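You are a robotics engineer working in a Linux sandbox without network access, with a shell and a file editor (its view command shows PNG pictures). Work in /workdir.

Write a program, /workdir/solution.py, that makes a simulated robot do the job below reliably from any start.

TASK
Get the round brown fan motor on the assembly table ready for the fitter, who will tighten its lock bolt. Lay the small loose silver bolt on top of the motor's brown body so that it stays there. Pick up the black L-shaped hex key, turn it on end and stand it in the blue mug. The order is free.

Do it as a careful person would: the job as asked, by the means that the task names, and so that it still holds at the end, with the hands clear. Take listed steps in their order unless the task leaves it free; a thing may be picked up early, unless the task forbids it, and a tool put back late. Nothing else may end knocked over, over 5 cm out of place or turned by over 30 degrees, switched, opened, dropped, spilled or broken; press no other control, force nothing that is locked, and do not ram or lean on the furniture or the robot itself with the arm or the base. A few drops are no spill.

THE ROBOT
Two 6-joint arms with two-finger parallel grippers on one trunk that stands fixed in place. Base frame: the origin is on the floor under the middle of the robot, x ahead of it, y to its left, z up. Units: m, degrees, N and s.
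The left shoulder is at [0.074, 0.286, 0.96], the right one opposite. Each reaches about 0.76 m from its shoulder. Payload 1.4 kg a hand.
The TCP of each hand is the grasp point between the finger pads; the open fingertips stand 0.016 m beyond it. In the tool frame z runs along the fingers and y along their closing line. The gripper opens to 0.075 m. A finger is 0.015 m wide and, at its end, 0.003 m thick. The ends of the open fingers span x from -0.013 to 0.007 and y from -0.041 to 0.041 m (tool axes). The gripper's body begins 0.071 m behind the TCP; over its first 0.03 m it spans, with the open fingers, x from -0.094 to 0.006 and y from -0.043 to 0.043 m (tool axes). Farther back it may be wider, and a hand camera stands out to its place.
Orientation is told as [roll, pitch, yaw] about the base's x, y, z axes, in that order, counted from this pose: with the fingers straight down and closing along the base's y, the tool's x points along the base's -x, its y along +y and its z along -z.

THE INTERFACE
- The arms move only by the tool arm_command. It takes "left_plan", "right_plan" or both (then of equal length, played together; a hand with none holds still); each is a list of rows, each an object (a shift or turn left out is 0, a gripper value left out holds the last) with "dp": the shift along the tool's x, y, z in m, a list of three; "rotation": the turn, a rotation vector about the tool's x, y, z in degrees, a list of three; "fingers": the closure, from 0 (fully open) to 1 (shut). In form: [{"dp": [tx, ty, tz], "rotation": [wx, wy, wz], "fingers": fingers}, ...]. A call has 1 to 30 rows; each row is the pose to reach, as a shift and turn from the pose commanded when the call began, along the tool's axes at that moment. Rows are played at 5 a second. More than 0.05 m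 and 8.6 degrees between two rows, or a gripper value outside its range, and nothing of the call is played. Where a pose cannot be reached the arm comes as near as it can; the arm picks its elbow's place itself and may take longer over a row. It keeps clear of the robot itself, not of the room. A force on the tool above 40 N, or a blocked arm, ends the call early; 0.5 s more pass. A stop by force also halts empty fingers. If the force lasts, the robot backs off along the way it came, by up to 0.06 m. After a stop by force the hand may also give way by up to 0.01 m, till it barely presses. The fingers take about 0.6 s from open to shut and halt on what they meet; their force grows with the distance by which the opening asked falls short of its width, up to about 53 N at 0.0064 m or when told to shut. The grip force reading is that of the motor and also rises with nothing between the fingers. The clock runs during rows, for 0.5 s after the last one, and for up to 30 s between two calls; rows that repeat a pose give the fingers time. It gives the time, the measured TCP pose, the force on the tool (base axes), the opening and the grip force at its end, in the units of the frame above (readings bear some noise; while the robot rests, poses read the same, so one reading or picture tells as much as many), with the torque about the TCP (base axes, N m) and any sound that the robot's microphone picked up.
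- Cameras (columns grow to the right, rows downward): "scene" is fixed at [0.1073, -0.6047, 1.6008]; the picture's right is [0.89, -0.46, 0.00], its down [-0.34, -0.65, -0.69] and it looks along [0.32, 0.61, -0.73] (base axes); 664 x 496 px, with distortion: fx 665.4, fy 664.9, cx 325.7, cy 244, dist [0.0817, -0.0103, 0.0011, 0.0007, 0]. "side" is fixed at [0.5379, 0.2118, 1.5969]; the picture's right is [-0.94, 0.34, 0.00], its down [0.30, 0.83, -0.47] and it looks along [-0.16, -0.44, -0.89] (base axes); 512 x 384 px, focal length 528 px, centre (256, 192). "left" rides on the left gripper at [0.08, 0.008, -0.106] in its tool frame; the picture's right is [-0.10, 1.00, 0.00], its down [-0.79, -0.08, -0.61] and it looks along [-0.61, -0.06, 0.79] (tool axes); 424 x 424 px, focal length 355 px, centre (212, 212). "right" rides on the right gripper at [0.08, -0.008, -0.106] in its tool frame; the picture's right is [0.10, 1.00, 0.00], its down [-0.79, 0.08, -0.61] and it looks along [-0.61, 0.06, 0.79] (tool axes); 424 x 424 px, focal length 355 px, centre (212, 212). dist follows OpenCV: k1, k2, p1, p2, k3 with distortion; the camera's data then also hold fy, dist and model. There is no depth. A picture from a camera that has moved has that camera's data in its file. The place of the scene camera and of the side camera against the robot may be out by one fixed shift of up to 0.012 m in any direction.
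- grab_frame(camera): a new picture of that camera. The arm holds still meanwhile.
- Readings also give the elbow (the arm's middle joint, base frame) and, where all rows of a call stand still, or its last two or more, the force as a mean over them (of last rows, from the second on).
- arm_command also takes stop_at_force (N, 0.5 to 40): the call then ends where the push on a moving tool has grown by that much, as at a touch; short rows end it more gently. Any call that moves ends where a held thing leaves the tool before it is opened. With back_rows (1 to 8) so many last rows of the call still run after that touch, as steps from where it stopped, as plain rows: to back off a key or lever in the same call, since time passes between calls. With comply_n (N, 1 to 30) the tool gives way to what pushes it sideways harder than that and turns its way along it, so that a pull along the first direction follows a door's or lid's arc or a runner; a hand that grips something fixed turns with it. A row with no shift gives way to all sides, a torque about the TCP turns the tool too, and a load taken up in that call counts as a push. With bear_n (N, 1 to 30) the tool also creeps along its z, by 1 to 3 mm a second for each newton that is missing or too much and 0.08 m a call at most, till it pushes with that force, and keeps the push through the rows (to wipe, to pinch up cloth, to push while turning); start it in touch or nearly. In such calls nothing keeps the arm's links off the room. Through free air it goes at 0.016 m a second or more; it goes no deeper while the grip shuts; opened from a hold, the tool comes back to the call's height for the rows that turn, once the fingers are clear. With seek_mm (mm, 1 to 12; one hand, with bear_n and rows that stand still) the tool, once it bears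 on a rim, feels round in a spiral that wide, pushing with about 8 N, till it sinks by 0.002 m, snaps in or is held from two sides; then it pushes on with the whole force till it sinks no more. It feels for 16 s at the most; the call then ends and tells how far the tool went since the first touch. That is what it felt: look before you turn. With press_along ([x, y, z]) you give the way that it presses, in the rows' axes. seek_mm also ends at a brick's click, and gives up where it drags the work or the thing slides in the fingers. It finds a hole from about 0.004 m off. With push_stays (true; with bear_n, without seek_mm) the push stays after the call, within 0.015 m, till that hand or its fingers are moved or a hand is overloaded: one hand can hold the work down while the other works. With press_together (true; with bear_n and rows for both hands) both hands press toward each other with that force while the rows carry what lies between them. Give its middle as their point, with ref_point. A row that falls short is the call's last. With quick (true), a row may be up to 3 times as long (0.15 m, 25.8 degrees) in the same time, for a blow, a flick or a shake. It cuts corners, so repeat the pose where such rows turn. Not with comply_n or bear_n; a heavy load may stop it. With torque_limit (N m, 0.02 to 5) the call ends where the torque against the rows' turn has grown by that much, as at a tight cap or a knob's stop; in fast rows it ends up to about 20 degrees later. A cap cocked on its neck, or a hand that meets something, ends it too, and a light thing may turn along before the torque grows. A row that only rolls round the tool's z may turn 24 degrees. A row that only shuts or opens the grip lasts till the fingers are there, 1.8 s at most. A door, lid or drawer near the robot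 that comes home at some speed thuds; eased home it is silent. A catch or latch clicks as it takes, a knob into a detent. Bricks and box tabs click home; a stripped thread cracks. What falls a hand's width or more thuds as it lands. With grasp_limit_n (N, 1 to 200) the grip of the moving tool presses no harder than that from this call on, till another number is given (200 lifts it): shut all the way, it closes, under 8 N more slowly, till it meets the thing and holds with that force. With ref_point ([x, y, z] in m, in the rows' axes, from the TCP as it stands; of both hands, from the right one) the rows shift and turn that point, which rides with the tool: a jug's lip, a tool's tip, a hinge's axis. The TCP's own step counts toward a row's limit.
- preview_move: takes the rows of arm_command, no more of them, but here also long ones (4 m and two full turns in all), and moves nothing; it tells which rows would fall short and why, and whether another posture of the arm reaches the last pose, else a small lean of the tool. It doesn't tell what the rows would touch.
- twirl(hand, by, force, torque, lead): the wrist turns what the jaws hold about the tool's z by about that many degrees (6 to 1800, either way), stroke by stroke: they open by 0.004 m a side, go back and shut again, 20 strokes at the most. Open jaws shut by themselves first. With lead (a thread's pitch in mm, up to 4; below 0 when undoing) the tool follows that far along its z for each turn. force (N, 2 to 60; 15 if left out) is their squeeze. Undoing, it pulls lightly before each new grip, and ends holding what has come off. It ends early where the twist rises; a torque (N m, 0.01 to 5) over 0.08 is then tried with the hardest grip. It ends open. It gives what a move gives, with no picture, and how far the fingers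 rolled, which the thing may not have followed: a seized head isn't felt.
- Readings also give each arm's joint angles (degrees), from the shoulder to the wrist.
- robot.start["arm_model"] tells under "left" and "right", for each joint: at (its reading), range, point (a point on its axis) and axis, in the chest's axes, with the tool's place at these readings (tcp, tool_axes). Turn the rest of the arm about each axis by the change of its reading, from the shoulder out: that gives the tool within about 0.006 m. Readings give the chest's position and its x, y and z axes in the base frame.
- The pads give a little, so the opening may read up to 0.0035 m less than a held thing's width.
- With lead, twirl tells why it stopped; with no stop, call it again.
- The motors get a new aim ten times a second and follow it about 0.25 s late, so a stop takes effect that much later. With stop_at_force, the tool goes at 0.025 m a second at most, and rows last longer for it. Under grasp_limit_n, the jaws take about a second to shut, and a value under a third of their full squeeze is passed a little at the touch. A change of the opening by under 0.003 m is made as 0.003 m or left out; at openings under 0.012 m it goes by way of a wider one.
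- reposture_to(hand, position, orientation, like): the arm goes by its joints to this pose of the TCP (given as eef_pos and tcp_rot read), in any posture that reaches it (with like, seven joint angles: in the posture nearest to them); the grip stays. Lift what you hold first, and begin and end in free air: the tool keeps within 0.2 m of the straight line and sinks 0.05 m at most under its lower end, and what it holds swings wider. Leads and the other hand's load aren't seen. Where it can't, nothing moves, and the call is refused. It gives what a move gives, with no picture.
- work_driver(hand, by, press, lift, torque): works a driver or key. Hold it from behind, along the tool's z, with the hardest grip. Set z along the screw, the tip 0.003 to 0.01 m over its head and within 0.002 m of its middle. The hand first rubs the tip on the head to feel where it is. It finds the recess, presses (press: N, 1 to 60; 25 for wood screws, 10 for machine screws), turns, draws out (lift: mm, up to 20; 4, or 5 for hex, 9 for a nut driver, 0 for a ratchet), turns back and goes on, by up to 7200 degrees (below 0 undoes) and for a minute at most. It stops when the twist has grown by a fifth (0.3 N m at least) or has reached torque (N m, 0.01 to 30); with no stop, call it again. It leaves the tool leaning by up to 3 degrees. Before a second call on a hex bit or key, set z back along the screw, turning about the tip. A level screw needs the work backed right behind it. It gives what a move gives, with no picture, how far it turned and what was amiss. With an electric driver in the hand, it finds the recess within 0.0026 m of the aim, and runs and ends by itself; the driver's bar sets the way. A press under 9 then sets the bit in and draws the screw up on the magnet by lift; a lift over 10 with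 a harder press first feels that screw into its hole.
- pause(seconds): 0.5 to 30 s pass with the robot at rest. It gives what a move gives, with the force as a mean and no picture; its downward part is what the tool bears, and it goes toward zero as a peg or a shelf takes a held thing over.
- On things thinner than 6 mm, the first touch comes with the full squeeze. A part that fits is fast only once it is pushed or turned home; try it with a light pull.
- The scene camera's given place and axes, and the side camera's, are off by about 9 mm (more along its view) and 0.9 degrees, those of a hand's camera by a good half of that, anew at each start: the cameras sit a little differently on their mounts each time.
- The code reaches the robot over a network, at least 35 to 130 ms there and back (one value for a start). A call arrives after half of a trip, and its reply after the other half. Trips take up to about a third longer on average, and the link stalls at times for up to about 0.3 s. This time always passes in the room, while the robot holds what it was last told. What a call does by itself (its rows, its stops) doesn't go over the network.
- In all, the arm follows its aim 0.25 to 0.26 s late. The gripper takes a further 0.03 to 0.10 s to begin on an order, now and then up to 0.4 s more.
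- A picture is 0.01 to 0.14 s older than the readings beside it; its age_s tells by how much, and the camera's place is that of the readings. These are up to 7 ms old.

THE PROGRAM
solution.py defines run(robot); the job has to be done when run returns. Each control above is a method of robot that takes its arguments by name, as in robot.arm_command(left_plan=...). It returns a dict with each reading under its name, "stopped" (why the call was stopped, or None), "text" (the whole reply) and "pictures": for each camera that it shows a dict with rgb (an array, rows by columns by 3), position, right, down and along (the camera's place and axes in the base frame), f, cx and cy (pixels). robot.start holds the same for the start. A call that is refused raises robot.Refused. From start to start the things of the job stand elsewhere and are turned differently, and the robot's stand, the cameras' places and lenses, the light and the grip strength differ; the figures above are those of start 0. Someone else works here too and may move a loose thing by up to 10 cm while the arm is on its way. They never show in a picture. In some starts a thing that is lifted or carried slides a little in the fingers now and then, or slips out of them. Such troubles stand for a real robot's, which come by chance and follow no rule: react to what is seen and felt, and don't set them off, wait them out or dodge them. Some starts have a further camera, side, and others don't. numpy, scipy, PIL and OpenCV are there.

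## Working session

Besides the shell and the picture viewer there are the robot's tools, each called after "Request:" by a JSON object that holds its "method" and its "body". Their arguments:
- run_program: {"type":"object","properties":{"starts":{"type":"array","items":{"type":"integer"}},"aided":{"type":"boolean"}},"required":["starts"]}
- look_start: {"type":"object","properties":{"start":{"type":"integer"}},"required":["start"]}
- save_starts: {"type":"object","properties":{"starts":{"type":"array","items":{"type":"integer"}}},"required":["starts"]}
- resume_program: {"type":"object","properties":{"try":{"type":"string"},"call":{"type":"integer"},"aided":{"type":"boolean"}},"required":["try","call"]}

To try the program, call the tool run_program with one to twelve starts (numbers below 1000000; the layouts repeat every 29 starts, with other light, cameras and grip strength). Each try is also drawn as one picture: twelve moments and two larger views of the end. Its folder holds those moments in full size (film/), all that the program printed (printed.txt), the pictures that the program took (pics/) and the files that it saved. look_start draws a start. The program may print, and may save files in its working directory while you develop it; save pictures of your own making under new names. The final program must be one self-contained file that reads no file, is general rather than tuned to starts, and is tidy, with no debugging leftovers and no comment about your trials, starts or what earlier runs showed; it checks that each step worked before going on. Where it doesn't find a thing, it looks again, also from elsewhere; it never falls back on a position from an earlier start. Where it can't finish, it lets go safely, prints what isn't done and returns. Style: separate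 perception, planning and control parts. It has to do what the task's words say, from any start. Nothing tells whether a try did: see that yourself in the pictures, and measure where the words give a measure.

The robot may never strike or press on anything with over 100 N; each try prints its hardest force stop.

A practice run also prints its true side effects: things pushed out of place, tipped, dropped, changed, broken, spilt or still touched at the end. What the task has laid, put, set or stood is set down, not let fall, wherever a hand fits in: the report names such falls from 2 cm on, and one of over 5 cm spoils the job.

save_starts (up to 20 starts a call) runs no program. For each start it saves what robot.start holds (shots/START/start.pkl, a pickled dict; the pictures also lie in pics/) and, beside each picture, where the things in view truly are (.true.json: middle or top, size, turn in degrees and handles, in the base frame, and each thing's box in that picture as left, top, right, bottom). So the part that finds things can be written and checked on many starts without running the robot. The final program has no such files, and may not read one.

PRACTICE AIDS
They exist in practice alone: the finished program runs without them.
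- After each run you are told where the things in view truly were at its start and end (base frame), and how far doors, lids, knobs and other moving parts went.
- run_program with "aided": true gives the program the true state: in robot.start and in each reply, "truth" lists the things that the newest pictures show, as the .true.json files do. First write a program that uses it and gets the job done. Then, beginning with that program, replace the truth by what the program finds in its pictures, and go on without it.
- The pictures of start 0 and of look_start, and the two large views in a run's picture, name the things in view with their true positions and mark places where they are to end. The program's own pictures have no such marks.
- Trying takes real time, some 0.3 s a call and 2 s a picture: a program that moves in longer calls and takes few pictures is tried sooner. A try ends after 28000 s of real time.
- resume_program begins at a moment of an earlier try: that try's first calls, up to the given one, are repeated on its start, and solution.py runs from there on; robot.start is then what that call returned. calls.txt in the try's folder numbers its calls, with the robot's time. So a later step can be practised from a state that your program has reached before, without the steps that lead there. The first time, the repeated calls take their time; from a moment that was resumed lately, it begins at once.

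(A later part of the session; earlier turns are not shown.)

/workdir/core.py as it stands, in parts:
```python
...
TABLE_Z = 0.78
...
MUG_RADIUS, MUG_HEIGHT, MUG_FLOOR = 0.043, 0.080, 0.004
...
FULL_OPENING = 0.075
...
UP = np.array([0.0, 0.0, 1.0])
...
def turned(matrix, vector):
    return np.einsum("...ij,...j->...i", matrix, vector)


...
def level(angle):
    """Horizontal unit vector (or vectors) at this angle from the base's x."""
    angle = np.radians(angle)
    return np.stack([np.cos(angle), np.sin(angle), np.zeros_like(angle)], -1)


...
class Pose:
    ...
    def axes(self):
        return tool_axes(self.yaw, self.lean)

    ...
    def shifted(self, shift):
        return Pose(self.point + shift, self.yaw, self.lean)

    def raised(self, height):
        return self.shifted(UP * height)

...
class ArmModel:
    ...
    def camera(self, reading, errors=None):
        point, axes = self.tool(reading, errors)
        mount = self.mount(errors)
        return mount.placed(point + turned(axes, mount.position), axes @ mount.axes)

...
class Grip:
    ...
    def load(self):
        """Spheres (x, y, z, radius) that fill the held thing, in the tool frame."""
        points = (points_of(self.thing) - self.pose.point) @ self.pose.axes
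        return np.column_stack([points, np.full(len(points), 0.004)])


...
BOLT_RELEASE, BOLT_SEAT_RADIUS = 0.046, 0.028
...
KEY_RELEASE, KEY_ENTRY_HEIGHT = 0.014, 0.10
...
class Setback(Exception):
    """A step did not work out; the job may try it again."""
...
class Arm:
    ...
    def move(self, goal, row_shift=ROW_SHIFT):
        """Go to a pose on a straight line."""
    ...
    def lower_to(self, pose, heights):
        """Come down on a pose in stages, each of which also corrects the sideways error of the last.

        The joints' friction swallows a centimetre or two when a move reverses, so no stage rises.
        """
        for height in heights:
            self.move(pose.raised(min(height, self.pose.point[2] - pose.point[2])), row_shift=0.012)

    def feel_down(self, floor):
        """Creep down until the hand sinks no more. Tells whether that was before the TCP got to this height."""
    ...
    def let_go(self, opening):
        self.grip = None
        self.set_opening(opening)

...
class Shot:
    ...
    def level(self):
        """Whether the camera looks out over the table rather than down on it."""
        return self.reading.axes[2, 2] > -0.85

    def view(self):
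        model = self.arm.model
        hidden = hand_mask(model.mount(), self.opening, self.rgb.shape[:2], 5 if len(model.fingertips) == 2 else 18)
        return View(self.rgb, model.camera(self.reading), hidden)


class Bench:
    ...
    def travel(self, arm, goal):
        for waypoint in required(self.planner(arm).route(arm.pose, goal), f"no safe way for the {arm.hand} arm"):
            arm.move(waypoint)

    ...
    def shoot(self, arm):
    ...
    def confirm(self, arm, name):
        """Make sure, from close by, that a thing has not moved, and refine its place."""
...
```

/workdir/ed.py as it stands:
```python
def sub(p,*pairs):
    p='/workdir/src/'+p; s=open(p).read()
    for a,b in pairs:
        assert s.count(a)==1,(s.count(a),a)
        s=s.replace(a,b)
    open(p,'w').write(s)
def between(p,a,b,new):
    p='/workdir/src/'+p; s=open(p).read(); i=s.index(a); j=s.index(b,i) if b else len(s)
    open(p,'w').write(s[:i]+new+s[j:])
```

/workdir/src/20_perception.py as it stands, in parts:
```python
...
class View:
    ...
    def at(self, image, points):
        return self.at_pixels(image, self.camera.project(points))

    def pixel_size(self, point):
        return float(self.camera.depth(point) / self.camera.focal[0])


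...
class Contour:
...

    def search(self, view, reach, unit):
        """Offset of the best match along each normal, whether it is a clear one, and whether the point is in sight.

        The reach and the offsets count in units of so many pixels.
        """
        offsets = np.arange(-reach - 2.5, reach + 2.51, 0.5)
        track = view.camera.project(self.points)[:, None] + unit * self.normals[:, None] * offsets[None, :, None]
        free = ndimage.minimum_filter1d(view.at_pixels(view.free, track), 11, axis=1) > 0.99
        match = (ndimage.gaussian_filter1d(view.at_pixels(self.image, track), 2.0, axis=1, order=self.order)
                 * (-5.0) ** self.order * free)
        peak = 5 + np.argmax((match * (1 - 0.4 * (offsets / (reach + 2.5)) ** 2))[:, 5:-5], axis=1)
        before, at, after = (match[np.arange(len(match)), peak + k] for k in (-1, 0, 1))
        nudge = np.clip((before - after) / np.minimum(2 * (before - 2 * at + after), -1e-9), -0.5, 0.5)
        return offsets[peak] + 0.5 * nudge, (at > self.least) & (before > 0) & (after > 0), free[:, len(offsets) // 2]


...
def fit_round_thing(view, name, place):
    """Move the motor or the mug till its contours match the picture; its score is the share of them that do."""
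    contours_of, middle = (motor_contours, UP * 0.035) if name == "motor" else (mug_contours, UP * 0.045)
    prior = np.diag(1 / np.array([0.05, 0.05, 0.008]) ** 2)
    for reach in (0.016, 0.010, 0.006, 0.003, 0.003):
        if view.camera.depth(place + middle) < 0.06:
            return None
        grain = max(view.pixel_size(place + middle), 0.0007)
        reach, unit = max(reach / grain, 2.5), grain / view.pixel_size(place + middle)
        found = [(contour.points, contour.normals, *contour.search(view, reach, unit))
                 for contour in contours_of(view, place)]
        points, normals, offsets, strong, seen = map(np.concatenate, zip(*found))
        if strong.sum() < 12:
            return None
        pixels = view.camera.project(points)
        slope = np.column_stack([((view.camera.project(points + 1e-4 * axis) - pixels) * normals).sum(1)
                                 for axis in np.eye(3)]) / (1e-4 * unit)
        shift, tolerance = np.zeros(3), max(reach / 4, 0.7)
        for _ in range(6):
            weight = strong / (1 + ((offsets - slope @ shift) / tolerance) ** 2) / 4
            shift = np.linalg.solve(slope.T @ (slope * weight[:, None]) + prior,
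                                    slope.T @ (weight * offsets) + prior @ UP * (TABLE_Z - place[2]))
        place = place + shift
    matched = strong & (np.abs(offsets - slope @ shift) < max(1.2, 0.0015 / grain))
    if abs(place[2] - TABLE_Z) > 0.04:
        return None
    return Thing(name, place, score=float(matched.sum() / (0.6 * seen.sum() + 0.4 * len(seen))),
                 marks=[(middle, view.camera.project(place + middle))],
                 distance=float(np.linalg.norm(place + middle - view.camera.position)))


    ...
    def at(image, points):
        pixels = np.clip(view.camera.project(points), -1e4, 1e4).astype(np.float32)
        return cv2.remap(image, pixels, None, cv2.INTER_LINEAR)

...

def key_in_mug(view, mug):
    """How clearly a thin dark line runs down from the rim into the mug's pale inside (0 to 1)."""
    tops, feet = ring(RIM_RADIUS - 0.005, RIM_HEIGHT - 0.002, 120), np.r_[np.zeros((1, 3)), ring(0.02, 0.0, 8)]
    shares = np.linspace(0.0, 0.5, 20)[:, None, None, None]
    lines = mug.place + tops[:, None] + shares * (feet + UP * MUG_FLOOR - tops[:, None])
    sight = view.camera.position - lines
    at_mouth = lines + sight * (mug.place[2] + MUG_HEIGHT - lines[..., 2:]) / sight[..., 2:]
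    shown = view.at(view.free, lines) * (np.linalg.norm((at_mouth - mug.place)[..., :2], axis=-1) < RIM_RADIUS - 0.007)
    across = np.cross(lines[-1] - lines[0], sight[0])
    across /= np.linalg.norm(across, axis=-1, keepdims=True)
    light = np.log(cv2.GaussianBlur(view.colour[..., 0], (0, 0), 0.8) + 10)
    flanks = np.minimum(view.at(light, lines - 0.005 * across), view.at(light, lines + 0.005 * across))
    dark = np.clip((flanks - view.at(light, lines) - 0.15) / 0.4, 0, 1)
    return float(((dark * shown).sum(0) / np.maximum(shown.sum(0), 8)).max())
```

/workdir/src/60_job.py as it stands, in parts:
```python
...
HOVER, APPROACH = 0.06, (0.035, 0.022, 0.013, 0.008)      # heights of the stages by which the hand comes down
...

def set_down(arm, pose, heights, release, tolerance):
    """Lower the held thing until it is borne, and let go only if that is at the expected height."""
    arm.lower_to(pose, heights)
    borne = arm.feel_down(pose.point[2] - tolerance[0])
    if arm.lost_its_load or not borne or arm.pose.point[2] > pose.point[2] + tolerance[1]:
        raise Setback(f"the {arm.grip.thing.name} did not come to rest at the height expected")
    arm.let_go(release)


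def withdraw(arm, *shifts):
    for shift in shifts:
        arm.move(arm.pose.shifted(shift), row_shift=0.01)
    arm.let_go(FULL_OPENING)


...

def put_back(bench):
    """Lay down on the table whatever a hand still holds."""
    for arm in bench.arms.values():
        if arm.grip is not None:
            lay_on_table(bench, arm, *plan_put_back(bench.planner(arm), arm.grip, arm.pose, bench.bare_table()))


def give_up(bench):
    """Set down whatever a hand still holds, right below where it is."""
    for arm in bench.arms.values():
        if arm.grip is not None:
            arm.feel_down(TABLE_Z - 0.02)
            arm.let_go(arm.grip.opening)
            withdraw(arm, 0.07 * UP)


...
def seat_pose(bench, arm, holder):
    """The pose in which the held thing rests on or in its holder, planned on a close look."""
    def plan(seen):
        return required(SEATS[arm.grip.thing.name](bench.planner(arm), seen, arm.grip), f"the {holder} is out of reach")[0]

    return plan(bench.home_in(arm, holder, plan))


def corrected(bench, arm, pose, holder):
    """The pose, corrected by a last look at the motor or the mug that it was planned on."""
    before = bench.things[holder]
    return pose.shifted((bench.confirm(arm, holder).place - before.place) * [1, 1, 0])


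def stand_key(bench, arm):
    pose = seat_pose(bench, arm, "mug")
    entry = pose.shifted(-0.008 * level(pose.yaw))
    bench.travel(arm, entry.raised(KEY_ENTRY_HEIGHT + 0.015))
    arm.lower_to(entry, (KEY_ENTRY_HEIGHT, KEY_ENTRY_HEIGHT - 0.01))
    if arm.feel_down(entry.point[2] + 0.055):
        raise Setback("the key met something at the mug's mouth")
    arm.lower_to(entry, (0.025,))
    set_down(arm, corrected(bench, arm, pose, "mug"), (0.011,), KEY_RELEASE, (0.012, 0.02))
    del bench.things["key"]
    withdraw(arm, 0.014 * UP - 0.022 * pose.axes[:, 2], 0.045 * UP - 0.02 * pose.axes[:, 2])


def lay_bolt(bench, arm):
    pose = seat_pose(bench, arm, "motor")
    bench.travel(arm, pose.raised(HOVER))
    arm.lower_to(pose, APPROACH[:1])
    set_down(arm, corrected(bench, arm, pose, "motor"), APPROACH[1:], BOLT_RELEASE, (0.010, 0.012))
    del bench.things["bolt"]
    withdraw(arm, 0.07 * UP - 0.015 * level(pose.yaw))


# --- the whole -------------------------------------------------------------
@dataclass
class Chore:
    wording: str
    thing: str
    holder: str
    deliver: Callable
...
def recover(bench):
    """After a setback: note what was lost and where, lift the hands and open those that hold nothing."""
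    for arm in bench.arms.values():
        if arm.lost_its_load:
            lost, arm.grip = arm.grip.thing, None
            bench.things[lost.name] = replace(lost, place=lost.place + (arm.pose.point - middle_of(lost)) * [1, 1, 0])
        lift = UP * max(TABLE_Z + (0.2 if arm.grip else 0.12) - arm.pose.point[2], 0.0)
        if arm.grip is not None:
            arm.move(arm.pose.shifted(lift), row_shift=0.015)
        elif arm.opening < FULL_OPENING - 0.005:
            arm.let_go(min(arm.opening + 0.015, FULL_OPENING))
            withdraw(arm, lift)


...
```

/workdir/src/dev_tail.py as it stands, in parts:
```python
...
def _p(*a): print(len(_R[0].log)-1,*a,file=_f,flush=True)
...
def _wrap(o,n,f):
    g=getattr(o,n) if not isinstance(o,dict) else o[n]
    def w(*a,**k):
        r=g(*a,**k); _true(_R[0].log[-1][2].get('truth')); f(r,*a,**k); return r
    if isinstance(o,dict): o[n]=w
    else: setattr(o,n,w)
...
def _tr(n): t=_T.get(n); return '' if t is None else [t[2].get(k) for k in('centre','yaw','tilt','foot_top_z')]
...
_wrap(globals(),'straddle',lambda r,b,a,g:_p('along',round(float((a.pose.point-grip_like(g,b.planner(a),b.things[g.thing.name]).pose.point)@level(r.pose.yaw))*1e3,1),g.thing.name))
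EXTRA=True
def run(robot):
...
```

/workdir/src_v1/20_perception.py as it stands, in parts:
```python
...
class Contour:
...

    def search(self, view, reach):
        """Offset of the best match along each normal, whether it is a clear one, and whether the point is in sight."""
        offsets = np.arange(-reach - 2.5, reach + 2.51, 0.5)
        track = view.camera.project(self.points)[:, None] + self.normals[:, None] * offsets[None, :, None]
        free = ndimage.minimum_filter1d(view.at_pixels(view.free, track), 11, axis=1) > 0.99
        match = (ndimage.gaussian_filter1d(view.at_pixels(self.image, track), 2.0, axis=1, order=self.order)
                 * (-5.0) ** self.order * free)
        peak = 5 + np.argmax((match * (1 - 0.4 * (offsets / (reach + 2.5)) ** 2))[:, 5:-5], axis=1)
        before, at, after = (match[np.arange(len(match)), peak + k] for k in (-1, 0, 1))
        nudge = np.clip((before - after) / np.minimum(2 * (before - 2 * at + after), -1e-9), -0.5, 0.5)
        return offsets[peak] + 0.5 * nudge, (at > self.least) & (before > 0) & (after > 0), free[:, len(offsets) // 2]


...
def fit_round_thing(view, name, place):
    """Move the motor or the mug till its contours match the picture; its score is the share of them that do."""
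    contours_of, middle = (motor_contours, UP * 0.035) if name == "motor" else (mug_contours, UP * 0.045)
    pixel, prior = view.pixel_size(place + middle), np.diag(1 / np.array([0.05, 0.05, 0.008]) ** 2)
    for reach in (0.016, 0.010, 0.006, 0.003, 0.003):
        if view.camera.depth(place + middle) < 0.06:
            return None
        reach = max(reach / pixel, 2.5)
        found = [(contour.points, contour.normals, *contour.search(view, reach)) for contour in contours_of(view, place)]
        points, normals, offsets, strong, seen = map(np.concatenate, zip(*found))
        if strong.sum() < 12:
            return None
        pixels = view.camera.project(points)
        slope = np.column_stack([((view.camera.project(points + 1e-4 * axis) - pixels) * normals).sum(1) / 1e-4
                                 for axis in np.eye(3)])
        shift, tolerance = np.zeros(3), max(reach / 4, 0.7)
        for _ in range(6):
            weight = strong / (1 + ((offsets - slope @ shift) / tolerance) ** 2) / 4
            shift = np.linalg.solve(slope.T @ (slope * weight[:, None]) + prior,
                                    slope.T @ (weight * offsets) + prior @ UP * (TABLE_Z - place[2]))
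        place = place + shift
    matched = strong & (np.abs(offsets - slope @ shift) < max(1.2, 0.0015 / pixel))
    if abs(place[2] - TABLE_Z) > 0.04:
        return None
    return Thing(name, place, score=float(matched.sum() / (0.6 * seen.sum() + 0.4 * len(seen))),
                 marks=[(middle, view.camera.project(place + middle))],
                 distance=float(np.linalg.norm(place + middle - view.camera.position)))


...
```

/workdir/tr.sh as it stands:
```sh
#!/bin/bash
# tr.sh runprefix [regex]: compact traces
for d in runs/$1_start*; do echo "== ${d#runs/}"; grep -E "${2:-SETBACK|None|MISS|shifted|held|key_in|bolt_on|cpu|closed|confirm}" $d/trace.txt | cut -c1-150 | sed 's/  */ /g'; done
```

View /workdir/view/a.png

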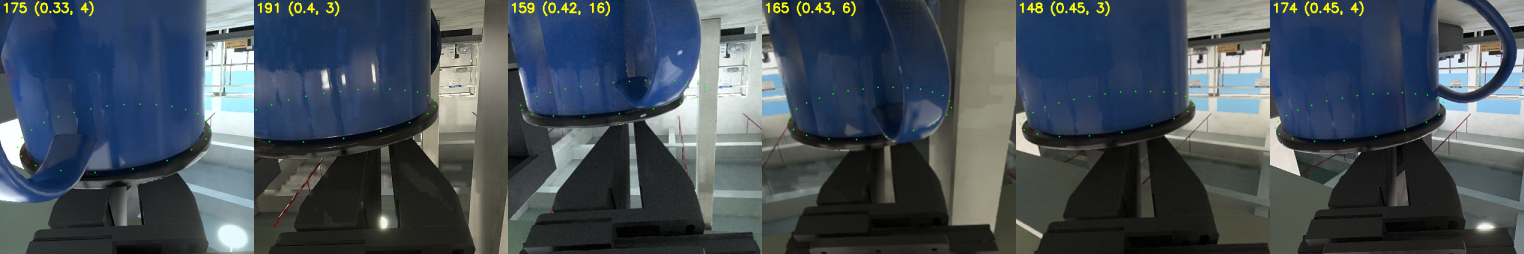

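```bash
cd /workdir; cat > e.py <<'EOF'
from ed import *
sub('20_perception.py',
('''    def search(self, view, reach, unit):
        """Offset of the best match along each normal, whether it is a clear one, and whether the point is in sight.

        The reach and the offsets count in units of so many pixels.
        """
''','''    def search(self, view, reach):
        """Offset of the best match along each normal, whether it is a clear one, and whether the point is in sight."""
'''),
("unit * self.normals[:, None] * offsets[None, :, None]","self.normals[:, None] * offsets[None, :, None]"),
("""    prior = np.diag(1 / np.array([0.05, 0.05, 0.008]) ** 2)
""","""    pixel, prior = view.pixel_size(place + middle), np.diag(1 / np.array([0.05, 0.05, 0.008]) ** 2)
"""),
("""        grain = max(view.pixel_size(place + middle), 0.0007)
        reach, unit = max(reach / grain, 2.5), grain / view.pixel_size(place + middle)
        found = [(contour.points, contour.normals, *contour.search(view, reach, unit))
                 for contour in contours_of(view, place)]
""","""        reach = max(reach / pixel, 2.5)
        found = [(contour.points, contour.normals, *contour.search(view, reach)) for contour in contours_of(view, place)]
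"""),
("* normals).sum(1)\n                                 for axis in np.eye(3)]) / (1e-4 * unit)","* normals).sum(1) / 1e-4\n                                 for axis in np.eye(3)])"),
("max(1.2, 0.0015 / grain)","max(1.2, 0.0015 / pixel)"),
('''def key_in_mug(view, mug):''','''def behind_mug_wall(view, ends):
    """Whether the mug's blue wall hides a bar with these ends, wherever it is below the rim."""
    bar = np.linspace(*ends, 60)
    bar = bar[bar[:, 2] < TABLE_Z + MUG_HEIGHT - 0.012]
    strips = bar + np.array([-0.010, 0.0, 0.010])[:, None, None] * view.camera.axes[:, 0]
    free = view.at(view.free, strips)
    blue = (view.at(view.blueness, strips) > 0.12) * free
    return bool((blue.sum(1) > 0.5 * free.sum(1)).all())


def key_in_mug(view, mug):'''))
between('60_job.py','def set_down(','def put_back(','''def set_down(arm, pose, heights, tolerance):
    """Lower the held thing until it is borne, which has to be within this much below and above the pose."""
    arm.lower_to(pose, heights)
    borne = arm.feel_down(pose.point[2] - tolerance[0])
    if arm.lost_its_load or not borne or arm.pose.point[2] > pose.point[2] + tolerance[1]:
        raise Setback(f"the {arm.grip.thing.name} did not come to rest at the height expected")


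def release(arm, opening, *shifts):
    """Open the fingers so far, draw them away by these shifts, and open them fully."""
    arm.let_go(opening)
    for shift in shifts:
        arm.move(arm.pose.shifted(shift), row_shift=0.01)
    arm.let_go(FULL_OPENING)


def lay_on_table(bench, arm, pose, spot):
    bench.travel(arm, pose.raised(HOVER))
    set_down(arm, pose, APPROACH, (0.015, 0.03))
    bench.things[spot.name] = spot
    release(arm, arm.grip.opening, 0.07 * UP)


''')
sub('60_job.py',("""            arm.let_go(arm.grip.opening)
            withdraw(arm, 0.07 * UP)
""","""            release(arm, arm.grip.opening, 0.07 * UP)
"""),("""            arm.let_go(min(arm.opening + 0.015, FULL_OPENING))
            withdraw(arm, lift)
""","""            release(arm, min(arm.opening + 0.015, FULL_OPENING), lift)
"""))
between('60_job.py','def corrected(','# --- the whole','''def stand_key(bench, arm):
    pose = seat_pose(bench, arm, "mug")
    entry, back = pose.shifted(-0.008 * level(pose.yaw)), -pose.axes[:, 2]
    bench.travel(arm, entry.raised(KEY_ENTRY_HEIGHT + 0.015))
    arm.lower_to(entry, (KEY_ENTRY_HEIGHT, KEY_ENTRY_HEIGHT - 0.01))
    if arm.feel_down(entry.point[2] + 0.055):
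        raise Setback("the key met something at the mug's mouth")
    arm.lower_to(entry, (0.03,))
    set_down(arm, pose, (0.02, 0.011), (0.012, 0.02))
    long_leg = arm.pose.point + turned(arm.pose.axes, arm.grip.load[[0, 5], :3])
    if not behind_mug_wall(bench.shoot(arm).view(), long_leg):
        raise Setback("the key is not inside the mug")
    del bench.things["key"]
    release(arm, KEY_RELEASE, 0.014 * UP + 0.022 * back, 0.045 * UP + 0.02 * back)


def lay_bolt(bench, arm):
    pose = seat_pose(bench, arm, "motor")
    planned_on = bench.things["motor"].place
    bench.travel(arm, pose.raised(HOVER))
    arm.lower_to(pose, APPROACH[:1])
    pose = pose.shifted((bench.confirm(arm, "motor").place - planned_on) * [1, 1, 0])
    set_down(arm, pose, APPROACH[1:], (0.010, 0.012))
    del bench.things["bolt"]
    release(arm, BOLT_RELEASE, 0.07 * UP - 0.015 * level(pose.yaw))


''')
sub('dev_tail.py',("EXTRA=True","""def _bw(r,view,ends):
    bar=np.linspace(*ends,60); bar=bar[bar[:,2]<TABLE_Z+MUG_HEIGHT-.012]; st=bar+np.array([-.01,0,.01])[:,None,None]*view.camera.axes[:,0]
    f=view.at(view.free,st); _p('wall',r,f.sum(1).round(),((view.at(view.blueness,st)>.12)*f).sum(1).round(),_tr('key'))
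_wrap(globals(),'behind_mug_wall',_bw)
EXTRA=False"""))
EOF
python3 e.py; python3 build.py dev
```

```text
(no output)
```

Request:
{"method": "run_program", "body": {"starts": [198,195,184,187,216,218,224,225,228,231], "aided": true}}

```text
start 198: the program ran to its end; ended at 246 s after 189 calls; force stops 0; side effects: none; picture: runs/019_start198/film.png
truly, at the start (base frame, m): mounting bolt middle [0.297, -0.142, 0.784], turned 142.0 degrees; fan motor middle [0.54, -0.015, 0.837], turned 165.0 degrees; hex key middle [0.323, 0.241, 0.782], turned 159.0 degrees; mug top [0.535, 0.191, 0.784], turned -109.0 degrees; enamel mug middle [0.53, 0.177, 0.82], turned -109.0 degrees; bale of parts middle [0.466, 0.567, 0.871], turned -93.0 degrees; parts tote middle [0.517, -0.7, 0.85], turned -91.0 degrees
truly, at the end (base frame, m): mounting bolt middle [0.516, 0.002, 0.839], turned -125.0 degrees; fan motor middle [0.54, -0.015, 0.837], turned 165.0 degrees; hex key middle [0.56, 0.19, 0.831], turned -147.0 degrees; mug top [0.535, 0.191, 0.784], turned -109.0 degrees; bale of parts middle [0.466, 0.567, 0.871], turned -93.0 degrees; parts tote middle [0.517, -0.7, 0.85], turned -91.0 degrees
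Setback: the key is no longer where it was
Setback: the key is no longer where it was
Setback: the key is no longer where it was

start 195: the program ran to its end; ended at 176 s after 136 calls; force stops 0; side effects: none; picture: runs/019_start195/film.png
truly, at the start (base frame, m): mounting bolt middle [0.387, -0.223, 0.784], turned -8.0 degrees; fan motor middle [0.353, -0.057, 0.837], turned 92.0 degrees; hex key middle [0.321, 0.295, 0.782], turned 117.0 degrees; mug top [0.448, 0.19, 0.784], turned 27.0 degrees; enamel mug middle [0.461, 0.197, 0.82], turned 27.0 degrees; bale of parts middle [0.466, 0.617, 0.871], turned -93.0 degrees
truly, at the end (base frame, m): mounting bolt middle [0.339, -0.071, 0.839], turned -48.0 degrees; fan motor middle [0.353, -0.057, 0.837], turned 92.0 degrees; hex key middle [0.464, 0.208, 0.83], turned -113.0 degrees; mug top [0.448, 0.19, 0.784], turned 27.0 degrees; parts tote middle [0.379, -0.65, 0.85], turned -91.0 degrees; bale of parts middle [0.466, 0.617, 0.871], turned -93.0 degrees
Setback: the key met something at the mug's mouth

start 184: the program ran to its end; ended at 160 s after 132 calls; force stops 0; side effects: mug was pushed out of place; picture: runs/019_start184/film.png
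truly, at the start (base frame, m): mounting bolt middle [0.419, -0.394, 0.784], turned 80.0 degrees; fan motor middle [0.624, -0.244, 0.837], turned 41.0 degrees; hex key middle [0.39, -0.003, 0.782], turned -6.0 degrees; mug top [0.644, 0.082, 0.784], turned 1.0 degrees; enamel mug middle [0.659, 0.082, 0.82], turned 1.0 degrees
truly, at the end (base frame, m): mounting bolt middle [0.603, -0.245, 0.839], turned 91.0 degrees; fan motor middle [0.624, -0.244, 0.837], turned 41.0 degrees; hex key middle [0.597, 0.072, 0.82], turned 78.0 degrees; mug top [0.587, 0.045, 0.784], turned 8.0 degrees; bale of parts middle [0.566, 0.567, 0.871], turned -93.0 degrees
Setback: the key is no longer where it was
Setback: the key is not inside the mug

start 187: the program ran to its end; ended at 171 s after 128 calls; force stops 0; side effects: none; picture: runs/019_start187/film.png
truly, at the start (base frame, m): mounting bolt middle [0.517, -0.125, 0.784], turned -50.0 degrees; fan motor middle [0.56, 0.02, 0.837], turned -85.0 degrees; hex key middle [0.403, 0.174, 0.782], turned -154.0 degrees; mug top [0.543, 0.199, 0.784], turned 6.0 degrees; enamel mug middle [0.558, 0.2, 0.82], turned 6.0 degrees; parts tote middle [0.554, -0.7, 0.85], turned -91.0 degrees
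truly, at the end (base frame, m): mounting bolt middle [0.546, 0.009, 0.839], turned -56.0 degrees; fan motor middle [0.56, 0.02, 0.837], turned -85.0 degrees; hex key middle [0.572, 0.208, 0.821], turned 50.0 degrees; mug top [0.543, 0.199, 0.784], turned 5.0 degrees; bale of parts middle [0.466, 0.567, 0.871], turned -93.0 degrees; parts tote middle [0.554, -0.7, 0.85], turned -91.0 degrees

start 216: the program ran to its end; ended at 174 s after 128 calls; force stops 0; side effects: none; picture: runs/019_start216/film.png
truly, at the start (base frame, m): mounting bolt middle [0.517, -0.125, 0.784], turned -50.0 degrees; fan motor middle [0.56, 0.02, 0.837], turned -85.0 degrees; hex key middle [0.403, 0.174, 0.782], turned -154.0 degrees; mug top [0.543, 0.199, 0.784], turned 6.0 degrees; enamel mug middle [0.558, 0.2, 0.82], turned 6.0 degrees; parts tote middle [0.554, -0.7, 0.85], turned -91.0 degrees
truly, at the end (base frame, m): mounting bolt middle [0.547, 0.011, 0.839], turned -60.0 degrees; fan motor middle [0.56, 0.02, 0.837], turned -85.0 degrees; hex key middle [0.57, 0.213, 0.822], turned 67.0 degrees; mug top [0.543, 0.199, 0.784], turned 5.0 degrees; bale of parts middle [0.466, 0.567, 0.871], turned -93.0 degrees; parts tote middle [0.554, -0.7, 0.85], turned -91.0 degrees

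start 218: the program ran to its end; ended at 120 s after 89 calls; force stops 0; side effects: none; picture: runs/019_start218/film.png
truly, at the start (base frame, m): mounting bolt middle [0.444, -0.321, 0.784], turned 74.0 degrees; fan motor middle [0.522, -0.183, 0.837], turned 117.0 degrees; hex key middle [0.368, -0.088, 0.782], turned 88.0 degrees; enamel mug middle [0.404, 0.091, 0.82], turned -11.0 degrees; bale of parts middle [0.466, 0.567, 0.871], turned -93.0 degrees; parts tote middle [0.437, -0.84, 0.85], turned -91.0 degrees
truly, at the end (base frame, m): mounting bolt middle [0.502, -0.186, 0.839], turned 104.0 degrees; fan motor middle [0.522, -0.183, 0.837], turned 117.0 degrees; hex key middle [0.4, 0.113, 0.831], turned -113.0 degrees; bale of parts middle [0.466, 0.567, 0.871], turned -93.0 degrees; parts tote middle [0.437, -0.84, 0.85], turned -91.0 degrees

start 224: the program ran to its end; ended at 175 s after 128 calls; force stops 0; side effects: none; picture: runs/019_start224/film.png
truly, at the start (base frame, m): mounting bolt middle [0.387, -0.223, 0.784], turned -8.0 degrees; fan motor middle [0.353, -0.057, 0.837], turned 92.0 degrees; hex key middle [0.321, 0.295, 0.782], turned 117.0 degrees; mug top [0.448, 0.19, 0.784], turned 27.0 degrees; enamel mug middle [0.461, 0.197, 0.82], turned 27.0 degrees
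truly, at the end (base frame, m): mounting bolt middle [0.338, -0.072, 0.839], turned -48.0 degrees; fan motor middle [0.353, -0.057, 0.837], turned 92.0 degrees; hex key middle [0.465, 0.21, 0.831], turned -100.0 degrees; parts tote middle [0.379, -0.65, 0.85], turned -91.0 degrees; bale of parts middle [0.466, 0.617, 0.871], turned -93.0 degrees; enamel mug middle [0.461, 0.197, 0.82], turned 28.0 degrees

start 225: the program ran to its end; ended at 128 s after 94 calls; force stops 0; side effects: none; picture: runs/019_start225/film.png
truly, at the start (base frame, m): mounting bolt middle [0.499, -0.198, 0.784], turned 120.0 degrees; fan motor middle [0.553, -0.052, 0.837], turned 81.0 degrees; hex key middle [0.453, 0.131, 0.782], turned -57.0 degrees; mug top [0.537, 0.252, 0.784], turned 167.0 degrees; enamel mug middle [0.522, 0.255, 0.82], turned 167.0 degrees
truly, at the end (base frame, m): mounting bolt middle [0.53, -0.064, 0.839], turned 115.0 degrees; fan motor middle [0.553, -0.052, 0.837], turned 81.0 degrees; hex key middle [0.549, 0.281, 0.82], turned 93.0 degrees; mug top [0.536, 0.252, 0.784], turned 167.0 degrees; bale of parts middle [0.516, 0.567, 0.871], turned -93.0 degrees

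start 228: the program ran to its end; ended at 207 s after 146 calls; force stops 0; side effects: none; picture: runs/019_start228/film.png
truly, at the start (base frame, m): mounting bolt middle [0.383, -0.232, 0.784], turned 7.0 degrees; fan motor middle [0.661, -0.133, 0.837], turned -61.0 degrees; hex key middle [0.546, 0.086, 0.782], turned 58.0 degrees; mug top [0.665, 0.102, 0.784], turned -29.0 degrees; enamel mug middle [0.678, 0.095, 0.82], turned -29.0 degrees
truly, at the end (base frame, m): mounting bolt middle [0.643, -0.137, 0.839], turned 104.0 degrees; fan motor middle [0.661, -0.133, 0.837], turned -61.0 degrees; hex key middle [0.69, 0.099, 0.83], turned -169.0 degrees; bale of parts middle [0.566, 0.517, 0.871], turned -93.0 degrees

start 231: the program ran to its end; ended at 118 s after 89 calls; force stops 0; side effects: none; picture: runs/019_start231/film.png
truly, at the start (base frame, m): mounting bolt middle [0.456, -0.296, 0.784], turned -115.0 degrees; fan motor middle [0.597, -0.126, 0.837], turned -143.0 degrees; hex key middle [0.443, 0.004, 0.782], turned -77.0 degrees; mug top [0.431, 0.166, 0.784], turned 128.0 degrees; enamel mug middle [0.422, 0.178, 0.82], turned 128.0 degrees
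truly, at the end (base frame, m): mounting bolt middle [0.564, -0.182, 0.839], turned -77.0 degrees; fan motor middle [0.583, -0.178, 0.837], turned -142.0 degrees; hex key middle [0.432, 0.206, 0.827], turned 88.0 degrees; mug top [0.431, 0.166, 0.784], turned 128.0 degrees; bale of parts middle [0.516, 0.617, 0.871], turned -93.0 degrees; parts tote middle [0.487, -0.818, 0.85], turned -91.0 degrees
```

```bash
cd /workdir; cut -c1-170 runs/019_start184/trace.txt | sed -n '/closed.*key/,/key_in/p'| sed 's/  */ /g'; ./tr.sh 019 'wall|along' | tr '\n' ';' | sed 's/==/\n==/g' | cut -c1-260; python3 - <<'EOF'
import pickle
log=pickle.load(open('runs/019_start184/log.pkl','rb')); last=None
for i,(n,k,o) in enumerate(log):
    for t in o.get('truth') or []:
        if t['name']=='enamel mug' and t['centre']!=last: print(i,t['centre']); last=t['centre']
EOF
```

```text
45 closed right key 0.0047 rev 1 worth 0.7 (0.429 -0.115 0.796 y-0 l-8)
46 MISS right (0.429 -0.119 0.856 y-0 l-8) (0.424 -0.120 0.834 y-1 l-9)
48 glance right mug [0.636 0.081 0.781] h0 s0.86 err[-7. -1. 1.] (0.567 0.031 0.941 y33 l40) mis31 n4 t2
51 lower (0.634 0.080 0.867 y33 l70) miss [-1.4 0.1 85.6]
55 feel False miss [-0.2 1.1 47.2] F [3.4 2.3 1.9] w 0.0047
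56 lower (0.634 0.080 0.867 y33 l70) miss [-1.1 0.2 24. ]
58 lower (0.641 0.084 0.867 y33 l70) miss [ 0.6 -1.5 9.9]
61 feel True miss [ 6.3 3.9 -3.7] F [-1.2 0.3 3.3] w 0.0047
62 wall False [35. 35. 35.] [ 2. 35. 35.] [[0.652, 0.105, 0.831], 39.0, 80, [0.783, 0.878]]
62 SETBACK the key is not inside the mug
63 MISS right (0.647 0.088 0.980 y33 l73) (0.646 0.085 0.938 y33 l68)
65 glance right mug None (0.568 0.037 0.947 y34 l42) mis31 n4 t2
67 glance right mug [0.585 0.044 0.781] h0 s0.83 err[-4. -3. 1.] (0.543 0.018 0.905 y34 l39) mis31 n5 t2
69 glance right mug [0.585 0.043 0.781] h0 s0.86 err[-4. -4. 1.] (0.520 0.001 0.934 y33 l35) mis31 n5 t2
73 lower (0.583 0.041 0.867 y33 l70) miss [-0.9 -0.9 88.8]
76 feel False miss [-0.8 -0.7 45.5] F [-0.4 0.8 2.1] w 0.0047
77 lower (0.583 0.041 0.867 y33 l70) miss [-0.5 -0.5 28.7]
79 lower (0.589 0.046 0.867 y33 l70) miss [ 1.6 0.4 13.4]
82 feel True miss [ 8.1 4.6 -4.8] F [-4.5 -1.3 4.5] w 0.0047
83 wall True [36. 36. 36.] [36. 36. 36.] [[0.602, 0.07, 0.831], 40.0, 81, [0.784, 0.879]]
85 MISS right (0.580 0.039 0.881 y33 l73) (0.578 0.037 0.859 y33 l71)
89 glance right mug [0.58 0.042 0.78 ] h0 s0.91 err[-6. -3. 0.] (0.521 0.001 0.934 y33 l36) mis39 n5 t2
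89 key_in_mug 1.0 [[0.597, 0.072, 0.82], 78.0, 80, [0.77, 0.87]]

== 019_start184;44 along 0.1 key;62 wall False [35. 35. 35.] [ 2. 35. 35.] [[0.652, 0.105, 0.831], 39.0, 80, [0.783, 0.878]];83 wall True [36. 36. 36.] [36. 36. 36.] [[0.602, 0.07, 0.831], 40.0, 81, [0.784, 0.879]];114 along -0.8 bolt;
== 019_start187;37 along 2.1 key;67 along -0.7 key;84 wall True [32. 32. 32.] [32. 32. 32.] [[0.561, 0.21, 0.831], 14.0, 81, [0.783, 0.879]];110 along 0.7 bolt;
== 019_start195;34 along -1.5 key;68 along 0.1 key;95 wall True [27. 27. 27.] [27. 27. 27.] [[0.463, 0.203, 0.831], -123.0, 78, [0.783, 0.878]];118 along -0.2 bolt;
== 019_start198;100 along -1.9 key;129 along -0.4 key;146 wall True [23. 23. 23.] [23. 23. 23.] [[0.557, 0.185, 0.831], -168.0, 81, [0.783, 0.879]];169 along 1.1 bolt;
== 019_start216;35 along 3.0 key;65 along 0.4 key;82 wall True [34. 34. 34.] [34. 34. 30.] [[0.564, 0.209, 0.831], 16.0, 82, [0.783, 0.879]];108 along 1.6 bolt;
== 019_start218;30 along -0.7 key;47 wall True [37. 37. 37.] [35. 37. 37.] [[0.401, 0.11, 0.831], -124.0, 81, [0.783, 0.879]];70 along -1.1 bolt;
== 019_start224;35 along -0.9 key;67 along 1.4 key;86 wall True [32. 32. 32.] [32. 32. 32.] [[0.468, 0.208, 0.831], -115.0, 81, [0.783, 0.879]];109 along -0.8 bolt;
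== 019_start225;33 along 0.1 key;51 wall True [37. 37. 37.] [37. 37. 33.] [[0.557, 0.266, 0.831], 14.0, 82, [0.783, 0.879]];76 along 1.6 bolt;
== 019_start228;45 along 2.7 key;77 along 0.3 key;95 wall True [24. 24. 24.] [24. 24. 24.] [[0.685, 0.096, 0.831], 178.0, 80, [0.784, 0.878]];128 along 0.4 bolt;
== 019_start231;30 along -1.1 key;48 wall True [33. 33. 33.] [33. 33. 33.] [[0.431, 0.196, 0.831], 49.0, 81, [0.784, 0.879]];71 along 0.8 bolt;
0 [0.659, 0.082, 0.82]
64 [0.605, 0.049, 0.82]
85 [0.602, 0.047, 0.82]
```

```bash
cd /workdir && wc -l src/*.py && cat src/60_job.py
```

```text
    43 src/00_head.py
   201 src/10_geometry.py
   588 src/20_perception.py
   139 src/30_calibration.py
   342 src/40_planning.py
   121 src/50_control.py
   204 src/55_tracking.py
   262 src/60_job.py
    74 src/dev_tail.py
    47 src/x1_tail.py
    76 src/x2_tail.py
    80 src/x3_tail.py
    70 src/x4_tail.py
    17 src/x5_tail.py
    49 src/xbase.py
  2313 total
# ---------------------------------------------------------------------------
# The job
# ---------------------------------------------------------------------------
HOVER, APPROACH = 0.06, (0.035, 0.022, 0.013, 0.008)      # heights of the stages by which the hand comes down
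ATTEMPTS = 7
NO_WORTH = -9.0


# --- taking and laying -----------------------------------------------------
def pick_up(bench, arm, name, plan):
    """Take a lying thing; plan gives the grip for the thing as last seen."""
    grip = plan(bench.home_in(arm, name, lambda thing: plan(thing).pose))
    arm.set_opening(grip.opening)
    bench.travel(arm, grip.pose.raised(HOVER))
    arm.lower_to(grip.pose, APPROACH[:1])
    arm.close_on(straddle(bench, arm, adapted(bench, arm, grip, bench.confirm(arm, name))))
    bench.calibration.forget(name)
    arm.move(arm.pose.raised(HOVER), row_shift=0.015)


def straddle(bench, arm, grip):
    """Set the fingertips on the table till a picture shows the thing between them. Gives the grip as it will be."""
    aim = grip.pose
    for tolerance in (0.0025, 0.003, 0.004, 0.005):
        arm.lower_to(aim, APPROACH)
        if not arm.feel_down(aim.point[2] - 0.02) or arm.pose.point[2] > aim.point[2] + 0.012:
            raise Setback(f"the fingers did not find the table at the {grip.thing.name}")
        drift = (arm.pose.point - aim.point) * [1, 1, 0]
        bench.calibration.add_touch(arm.model, arm.reading)
        bench.reread()
        grip = grip_like(grip, bench.planner(arm), bench.confirm(arm, grip.thing.name))
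        along, across, _ = (arm.pose.point - grip.pose.point) @ turn(UP * grip.pose.yaw)
        if abs(along) < tolerance + grip.leeway and abs(across) < 0.007:
            centred = arm.pose.point - across * level(grip.pose.yaw + 90.0)
            return replace(grip, pose=Pose(centred, grip.pose.yaw, arm.pose.lean))
        aim = grip.pose.shifted(-0.7 * drift)
        arm.move(aim.raised(HOVER))
    raise Setback(f"the fingers kept missing the {grip.thing.name}")


def adapted(bench, arm, grip, thing):
    """The same grip on the thing as it is now seen, provided that there is still room for it."""
    grip = grip_like(grip, bench.planner(arm), thing)
    if bench.planner(arm).rating_of_grip(grip) < -0.25:
        raise Setback(f"there is no longer room to take the {thing.name} that way")
    return grip


def set_down(arm, pose, heights, tolerance):
    """Lower the held thing until it is borne, which has to be within this much below and above the pose."""
    arm.lower_to(pose, heights)
    borne = arm.feel_down(pose.point[2] - tolerance[0])
    if arm.lost_its_load or not borne or arm.pose.point[2] > pose.point[2] + tolerance[1]:
        raise Setback(f"the {arm.grip.thing.name} did not come to rest at the height expected")


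def release(arm, opening, *shifts):
    """Open the fingers so far, draw them away by these shifts, and open them fully."""
    arm.let_go(opening)
    for shift in shifts:
        arm.move(arm.pose.shifted(shift), row_shift=0.01)
    arm.let_go(FULL_OPENING)


def lay_on_table(bench, arm, pose, spot):
    bench.travel(arm, pose.raised(HOVER))
    set_down(arm, pose, APPROACH, (0.015, 0.03))
    bench.things[spot.name] = spot
    release(arm, arm.grip.opening, 0.07 * UP)


def put_back(bench):
    """Lay down on the table whatever a hand still holds."""
    for arm in bench.arms.values():
        if arm.grip is not None:
            lay_on_table(bench, arm, *plan_put_back(bench.planner(arm), arm.grip, arm.pose, bench.bare_table()))


def give_up(bench):
    """Set down whatever a hand still holds, right below where it is."""
    for arm in bench.arms.values():
        if arm.grip is not None:
            arm.feel_down(TABLE_Z - 0.02)
            release(arm, arm.grip.opening, 0.07 * UP)


# --- fetching --------------------------------------------------------------
def nearest_arm(bench, name):
    if name not in bench.things:
        return bench.arms["left" if name in ("key", "mug") else "right"]
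    return min(bench.arms.values(), key=lambda arm: gap(arm.kinematics.base, bench.things[name].place))


def grip_for(bench, arm, chore, wherever=False):
    return plan_grip(bench.planner(arm), bench.things[chore.thing], bench.things[chore.holder], wherever)


def choose_arm(bench, chore, regret):
    """An arm that has seen both things for itself and has a grip within regret of the best there could be."""
    def worth(arm, wherever=False):
        grip = grip_for(bench, arm, chore, wherever)
        return grip.worth if grip else NO_WORTH

    def enough():
        return max(max(worth(arm, wherever=True) for arm in bench.arms.values()) - regret, NO_WORTH + 1)

    for name in (chore.holder, chore.thing):
        if name not in bench.things:
            bench.locate(nearest_arm(bench, name), name)
    if max(map(worth, bench.arms.values())) < enough():
        bench.inspect(nearest_arm(bench, chore.thing), chore.holder, chore.thing)
    for arm in sorted(bench.arms.values(), key=worth, reverse=True):
        if worth(arm) >= enough():
            bench.inspect(arm, chore.holder, chore.thing)
            if worth(arm) >= enough() - 0.2:
                return arm
    return None


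def shift(bench, chore):
    """Lay the thing anew, where and how an arm can take it well, if there is a way to."""
    plan = plan_shift({arm: bench.planner(arm) for arm in bench.arms.values()},
                      bench.things[chore.thing], bench.things[chore.holder], bench.bare_table())
    if plan is not None:
        arm, grip, pose, spot = plan
        bench.locate(arm, chore.thing)
        pick_up(bench, arm, chore.thing, lambda thing: adapted(bench, arm, grip, thing))
        lay_on_table(bench, arm, pose, spot)


def fetch(bench, chore):
    """Pick the thing up with a grip from which it can be delivered, and tell the arm that holds it."""
    complaint = f"no way to take the {chore.thing} to the {chore.holder}"
    for regret in (0.75, 1.2):
        arm = choose_arm(bench, chore, regret)
        if arm is not None:
            break
        shift(bench, chore)
    else:
        bench.bold = True
        arm = required(choose_arm(bench, chore, np.inf), complaint)
    pick_up(bench, arm, chore.thing, lambda thing: required(grip_for(bench, arm, chore), complaint))
    return arm


# --- delivering ------------------------------------------------------------
def seat_pose(bench, arm, holder):
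    """The pose in which the held thing rests on or in its holder, planned on a close look."""
    def plan(seen):
        return required(SEATS[arm.grip.thing.name](bench.planner(arm), seen, arm.grip), f"the {holder} is out of reach")[0]

    return plan(bench.home_in(arm, holder, plan))


def stand_key(bench, arm):
    pose = seat_pose(bench, arm, "mug")
    entry, back = pose.shifted(-0.008 * level(pose.yaw)), -pose.axes[:, 2]
    bench.travel(arm, entry.raised(KEY_ENTRY_HEIGHT + 0.015))
    arm.lower_to(entry, (KEY_ENTRY_HEIGHT, KEY_ENTRY_HEIGHT - 0.01))
    if arm.feel_down(entry.point[2] + 0.055):
        raise Setback("the key met something at the mug's mouth")
    arm.lower_to(entry, (0.03,))
    set_down(arm, pose, (0.02, 0.011), (0.012, 0.02))
    long_leg = arm.pose.point + turned(arm.pose.axes, arm.grip.load[[0, 5], :3])
    if not behind_mug_wall(bench.shoot(arm).view(), long_leg):
        raise Setback("the key is not inside the mug")
    del bench.things["key"]
    release(arm, KEY_RELEASE, 0.014 * UP + 0.022 * back, 0.045 * UP + 0.02 * back)


def lay_bolt(bench, arm):
    pose = seat_pose(bench, arm, "motor")
    planned_on = bench.things["motor"].place
    bench.travel(arm, pose.raised(HOVER))
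    arm.lower_to(pose, APPROACH[:1])
    pose = pose.shifted((bench.confirm(arm, "motor").place - planned_on) * [1, 1, 0])
    set_down(arm, pose, APPROACH[1:], (0.010, 0.012))
    del bench.things["bolt"]
    release(arm, BOLT_RELEASE, 0.07 * UP - 0.015 * level(pose.yaw))


# --- the whole -------------------------------------------------------------
@dataclass
class Chore:
    wording: str
    thing: str
    holder: str
    deliver: Callable
    evidence: Callable


CHORES = (Chore("stand the hex key in the mug", "key", "mug", stand_key, key_in_mug),
          Chore("lay the bolt on the motor", "bolt", "motor", lay_bolt, bolt_on_motor))


def is_done(bench, arm, chore):
    """Look at the motor or the mug, from other sides if need be, and judge the result."""
    holder = bench.things.get(chore.holder) or bench.locate(arm, chore.holder)
    for swing in (0.0, 40.0, -40.0):
        holder = (bench.look_at(arm, holder.name, holder.place, bench.CHECK_LOOK, arm.kinematics.facing(holder.place) + swing)
                  or bench.locate(arm, holder.name))
        if chore.evidence(bench.last_shot.view(), holder) > 0.55:
            bench.things.pop(chore.thing, None)
            return True
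    return False


def recover(bench):
    """After a setback: note what was lost and where, lift the hands and open those that hold nothing."""
    for arm in bench.arms.values():
        if arm.lost_its_load:
            lost, arm.grip = arm.grip.thing, None
            bench.things[lost.name] = replace(lost, place=lost.place + (arm.pose.point - middle_of(lost)) * [1, 1, 0])
        lift = UP * max(TABLE_Z + (0.2 if arm.grip else 0.12) - arm.pose.point[2], 0.0)
        if arm.grip is not None:
            arm.move(arm.pose.shifted(lift), row_shift=0.015)
        elif arm.opening < FULL_OPENING - 0.005:
            release(arm, min(arm.opening + 0.015, FULL_OPENING), lift)


def carry_out(bench, chore):
    """Fetch, deliver and check, going on from wherever a setback leaves things. Tells whether it is done."""
    carrier, tries, bench.bold = None, 0, False
    for _ in range(ATTEMPTS):
        try:
            recover(bench)
            if carrier is not None and carrier.grip is None and is_done(bench, carrier, chore):
                return True
            if carrier is None or carrier.grip is None or tries == 2:
                carrier, tries = None, 0
                put_back(bench)
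                carrier = fetch(bench, chore)
            tries += 1
            chore.deliver(bench, carrier)
            if is_done(bench, carrier, chore):
                return True
            print(f"The {chore.thing} is not seen where it was put")
        except Setback as setback:
            print(f"Setback: {setback}")
    return False


def persist(bench, step):
    """Do a step that has no check of its own, again after a setback."""
    for _ in range(3):
        try:
            recover(bench)
            return step(bench)
        except Setback as setback:
            print(f"Setback: {setback}")


def run(robot):
    bench = Bench(robot)
    persist(bench, Bench.survey)
    undone = CHORES
    for _ in range(2):
        undone = [chore for chore in undone if not carry_out(bench, chore)]
    for step in (put_back, give_up, Bench.clear_hands):
        persist(bench, step)
    for chore in undone:
        print(f"Not done: {chore.wording}")
```

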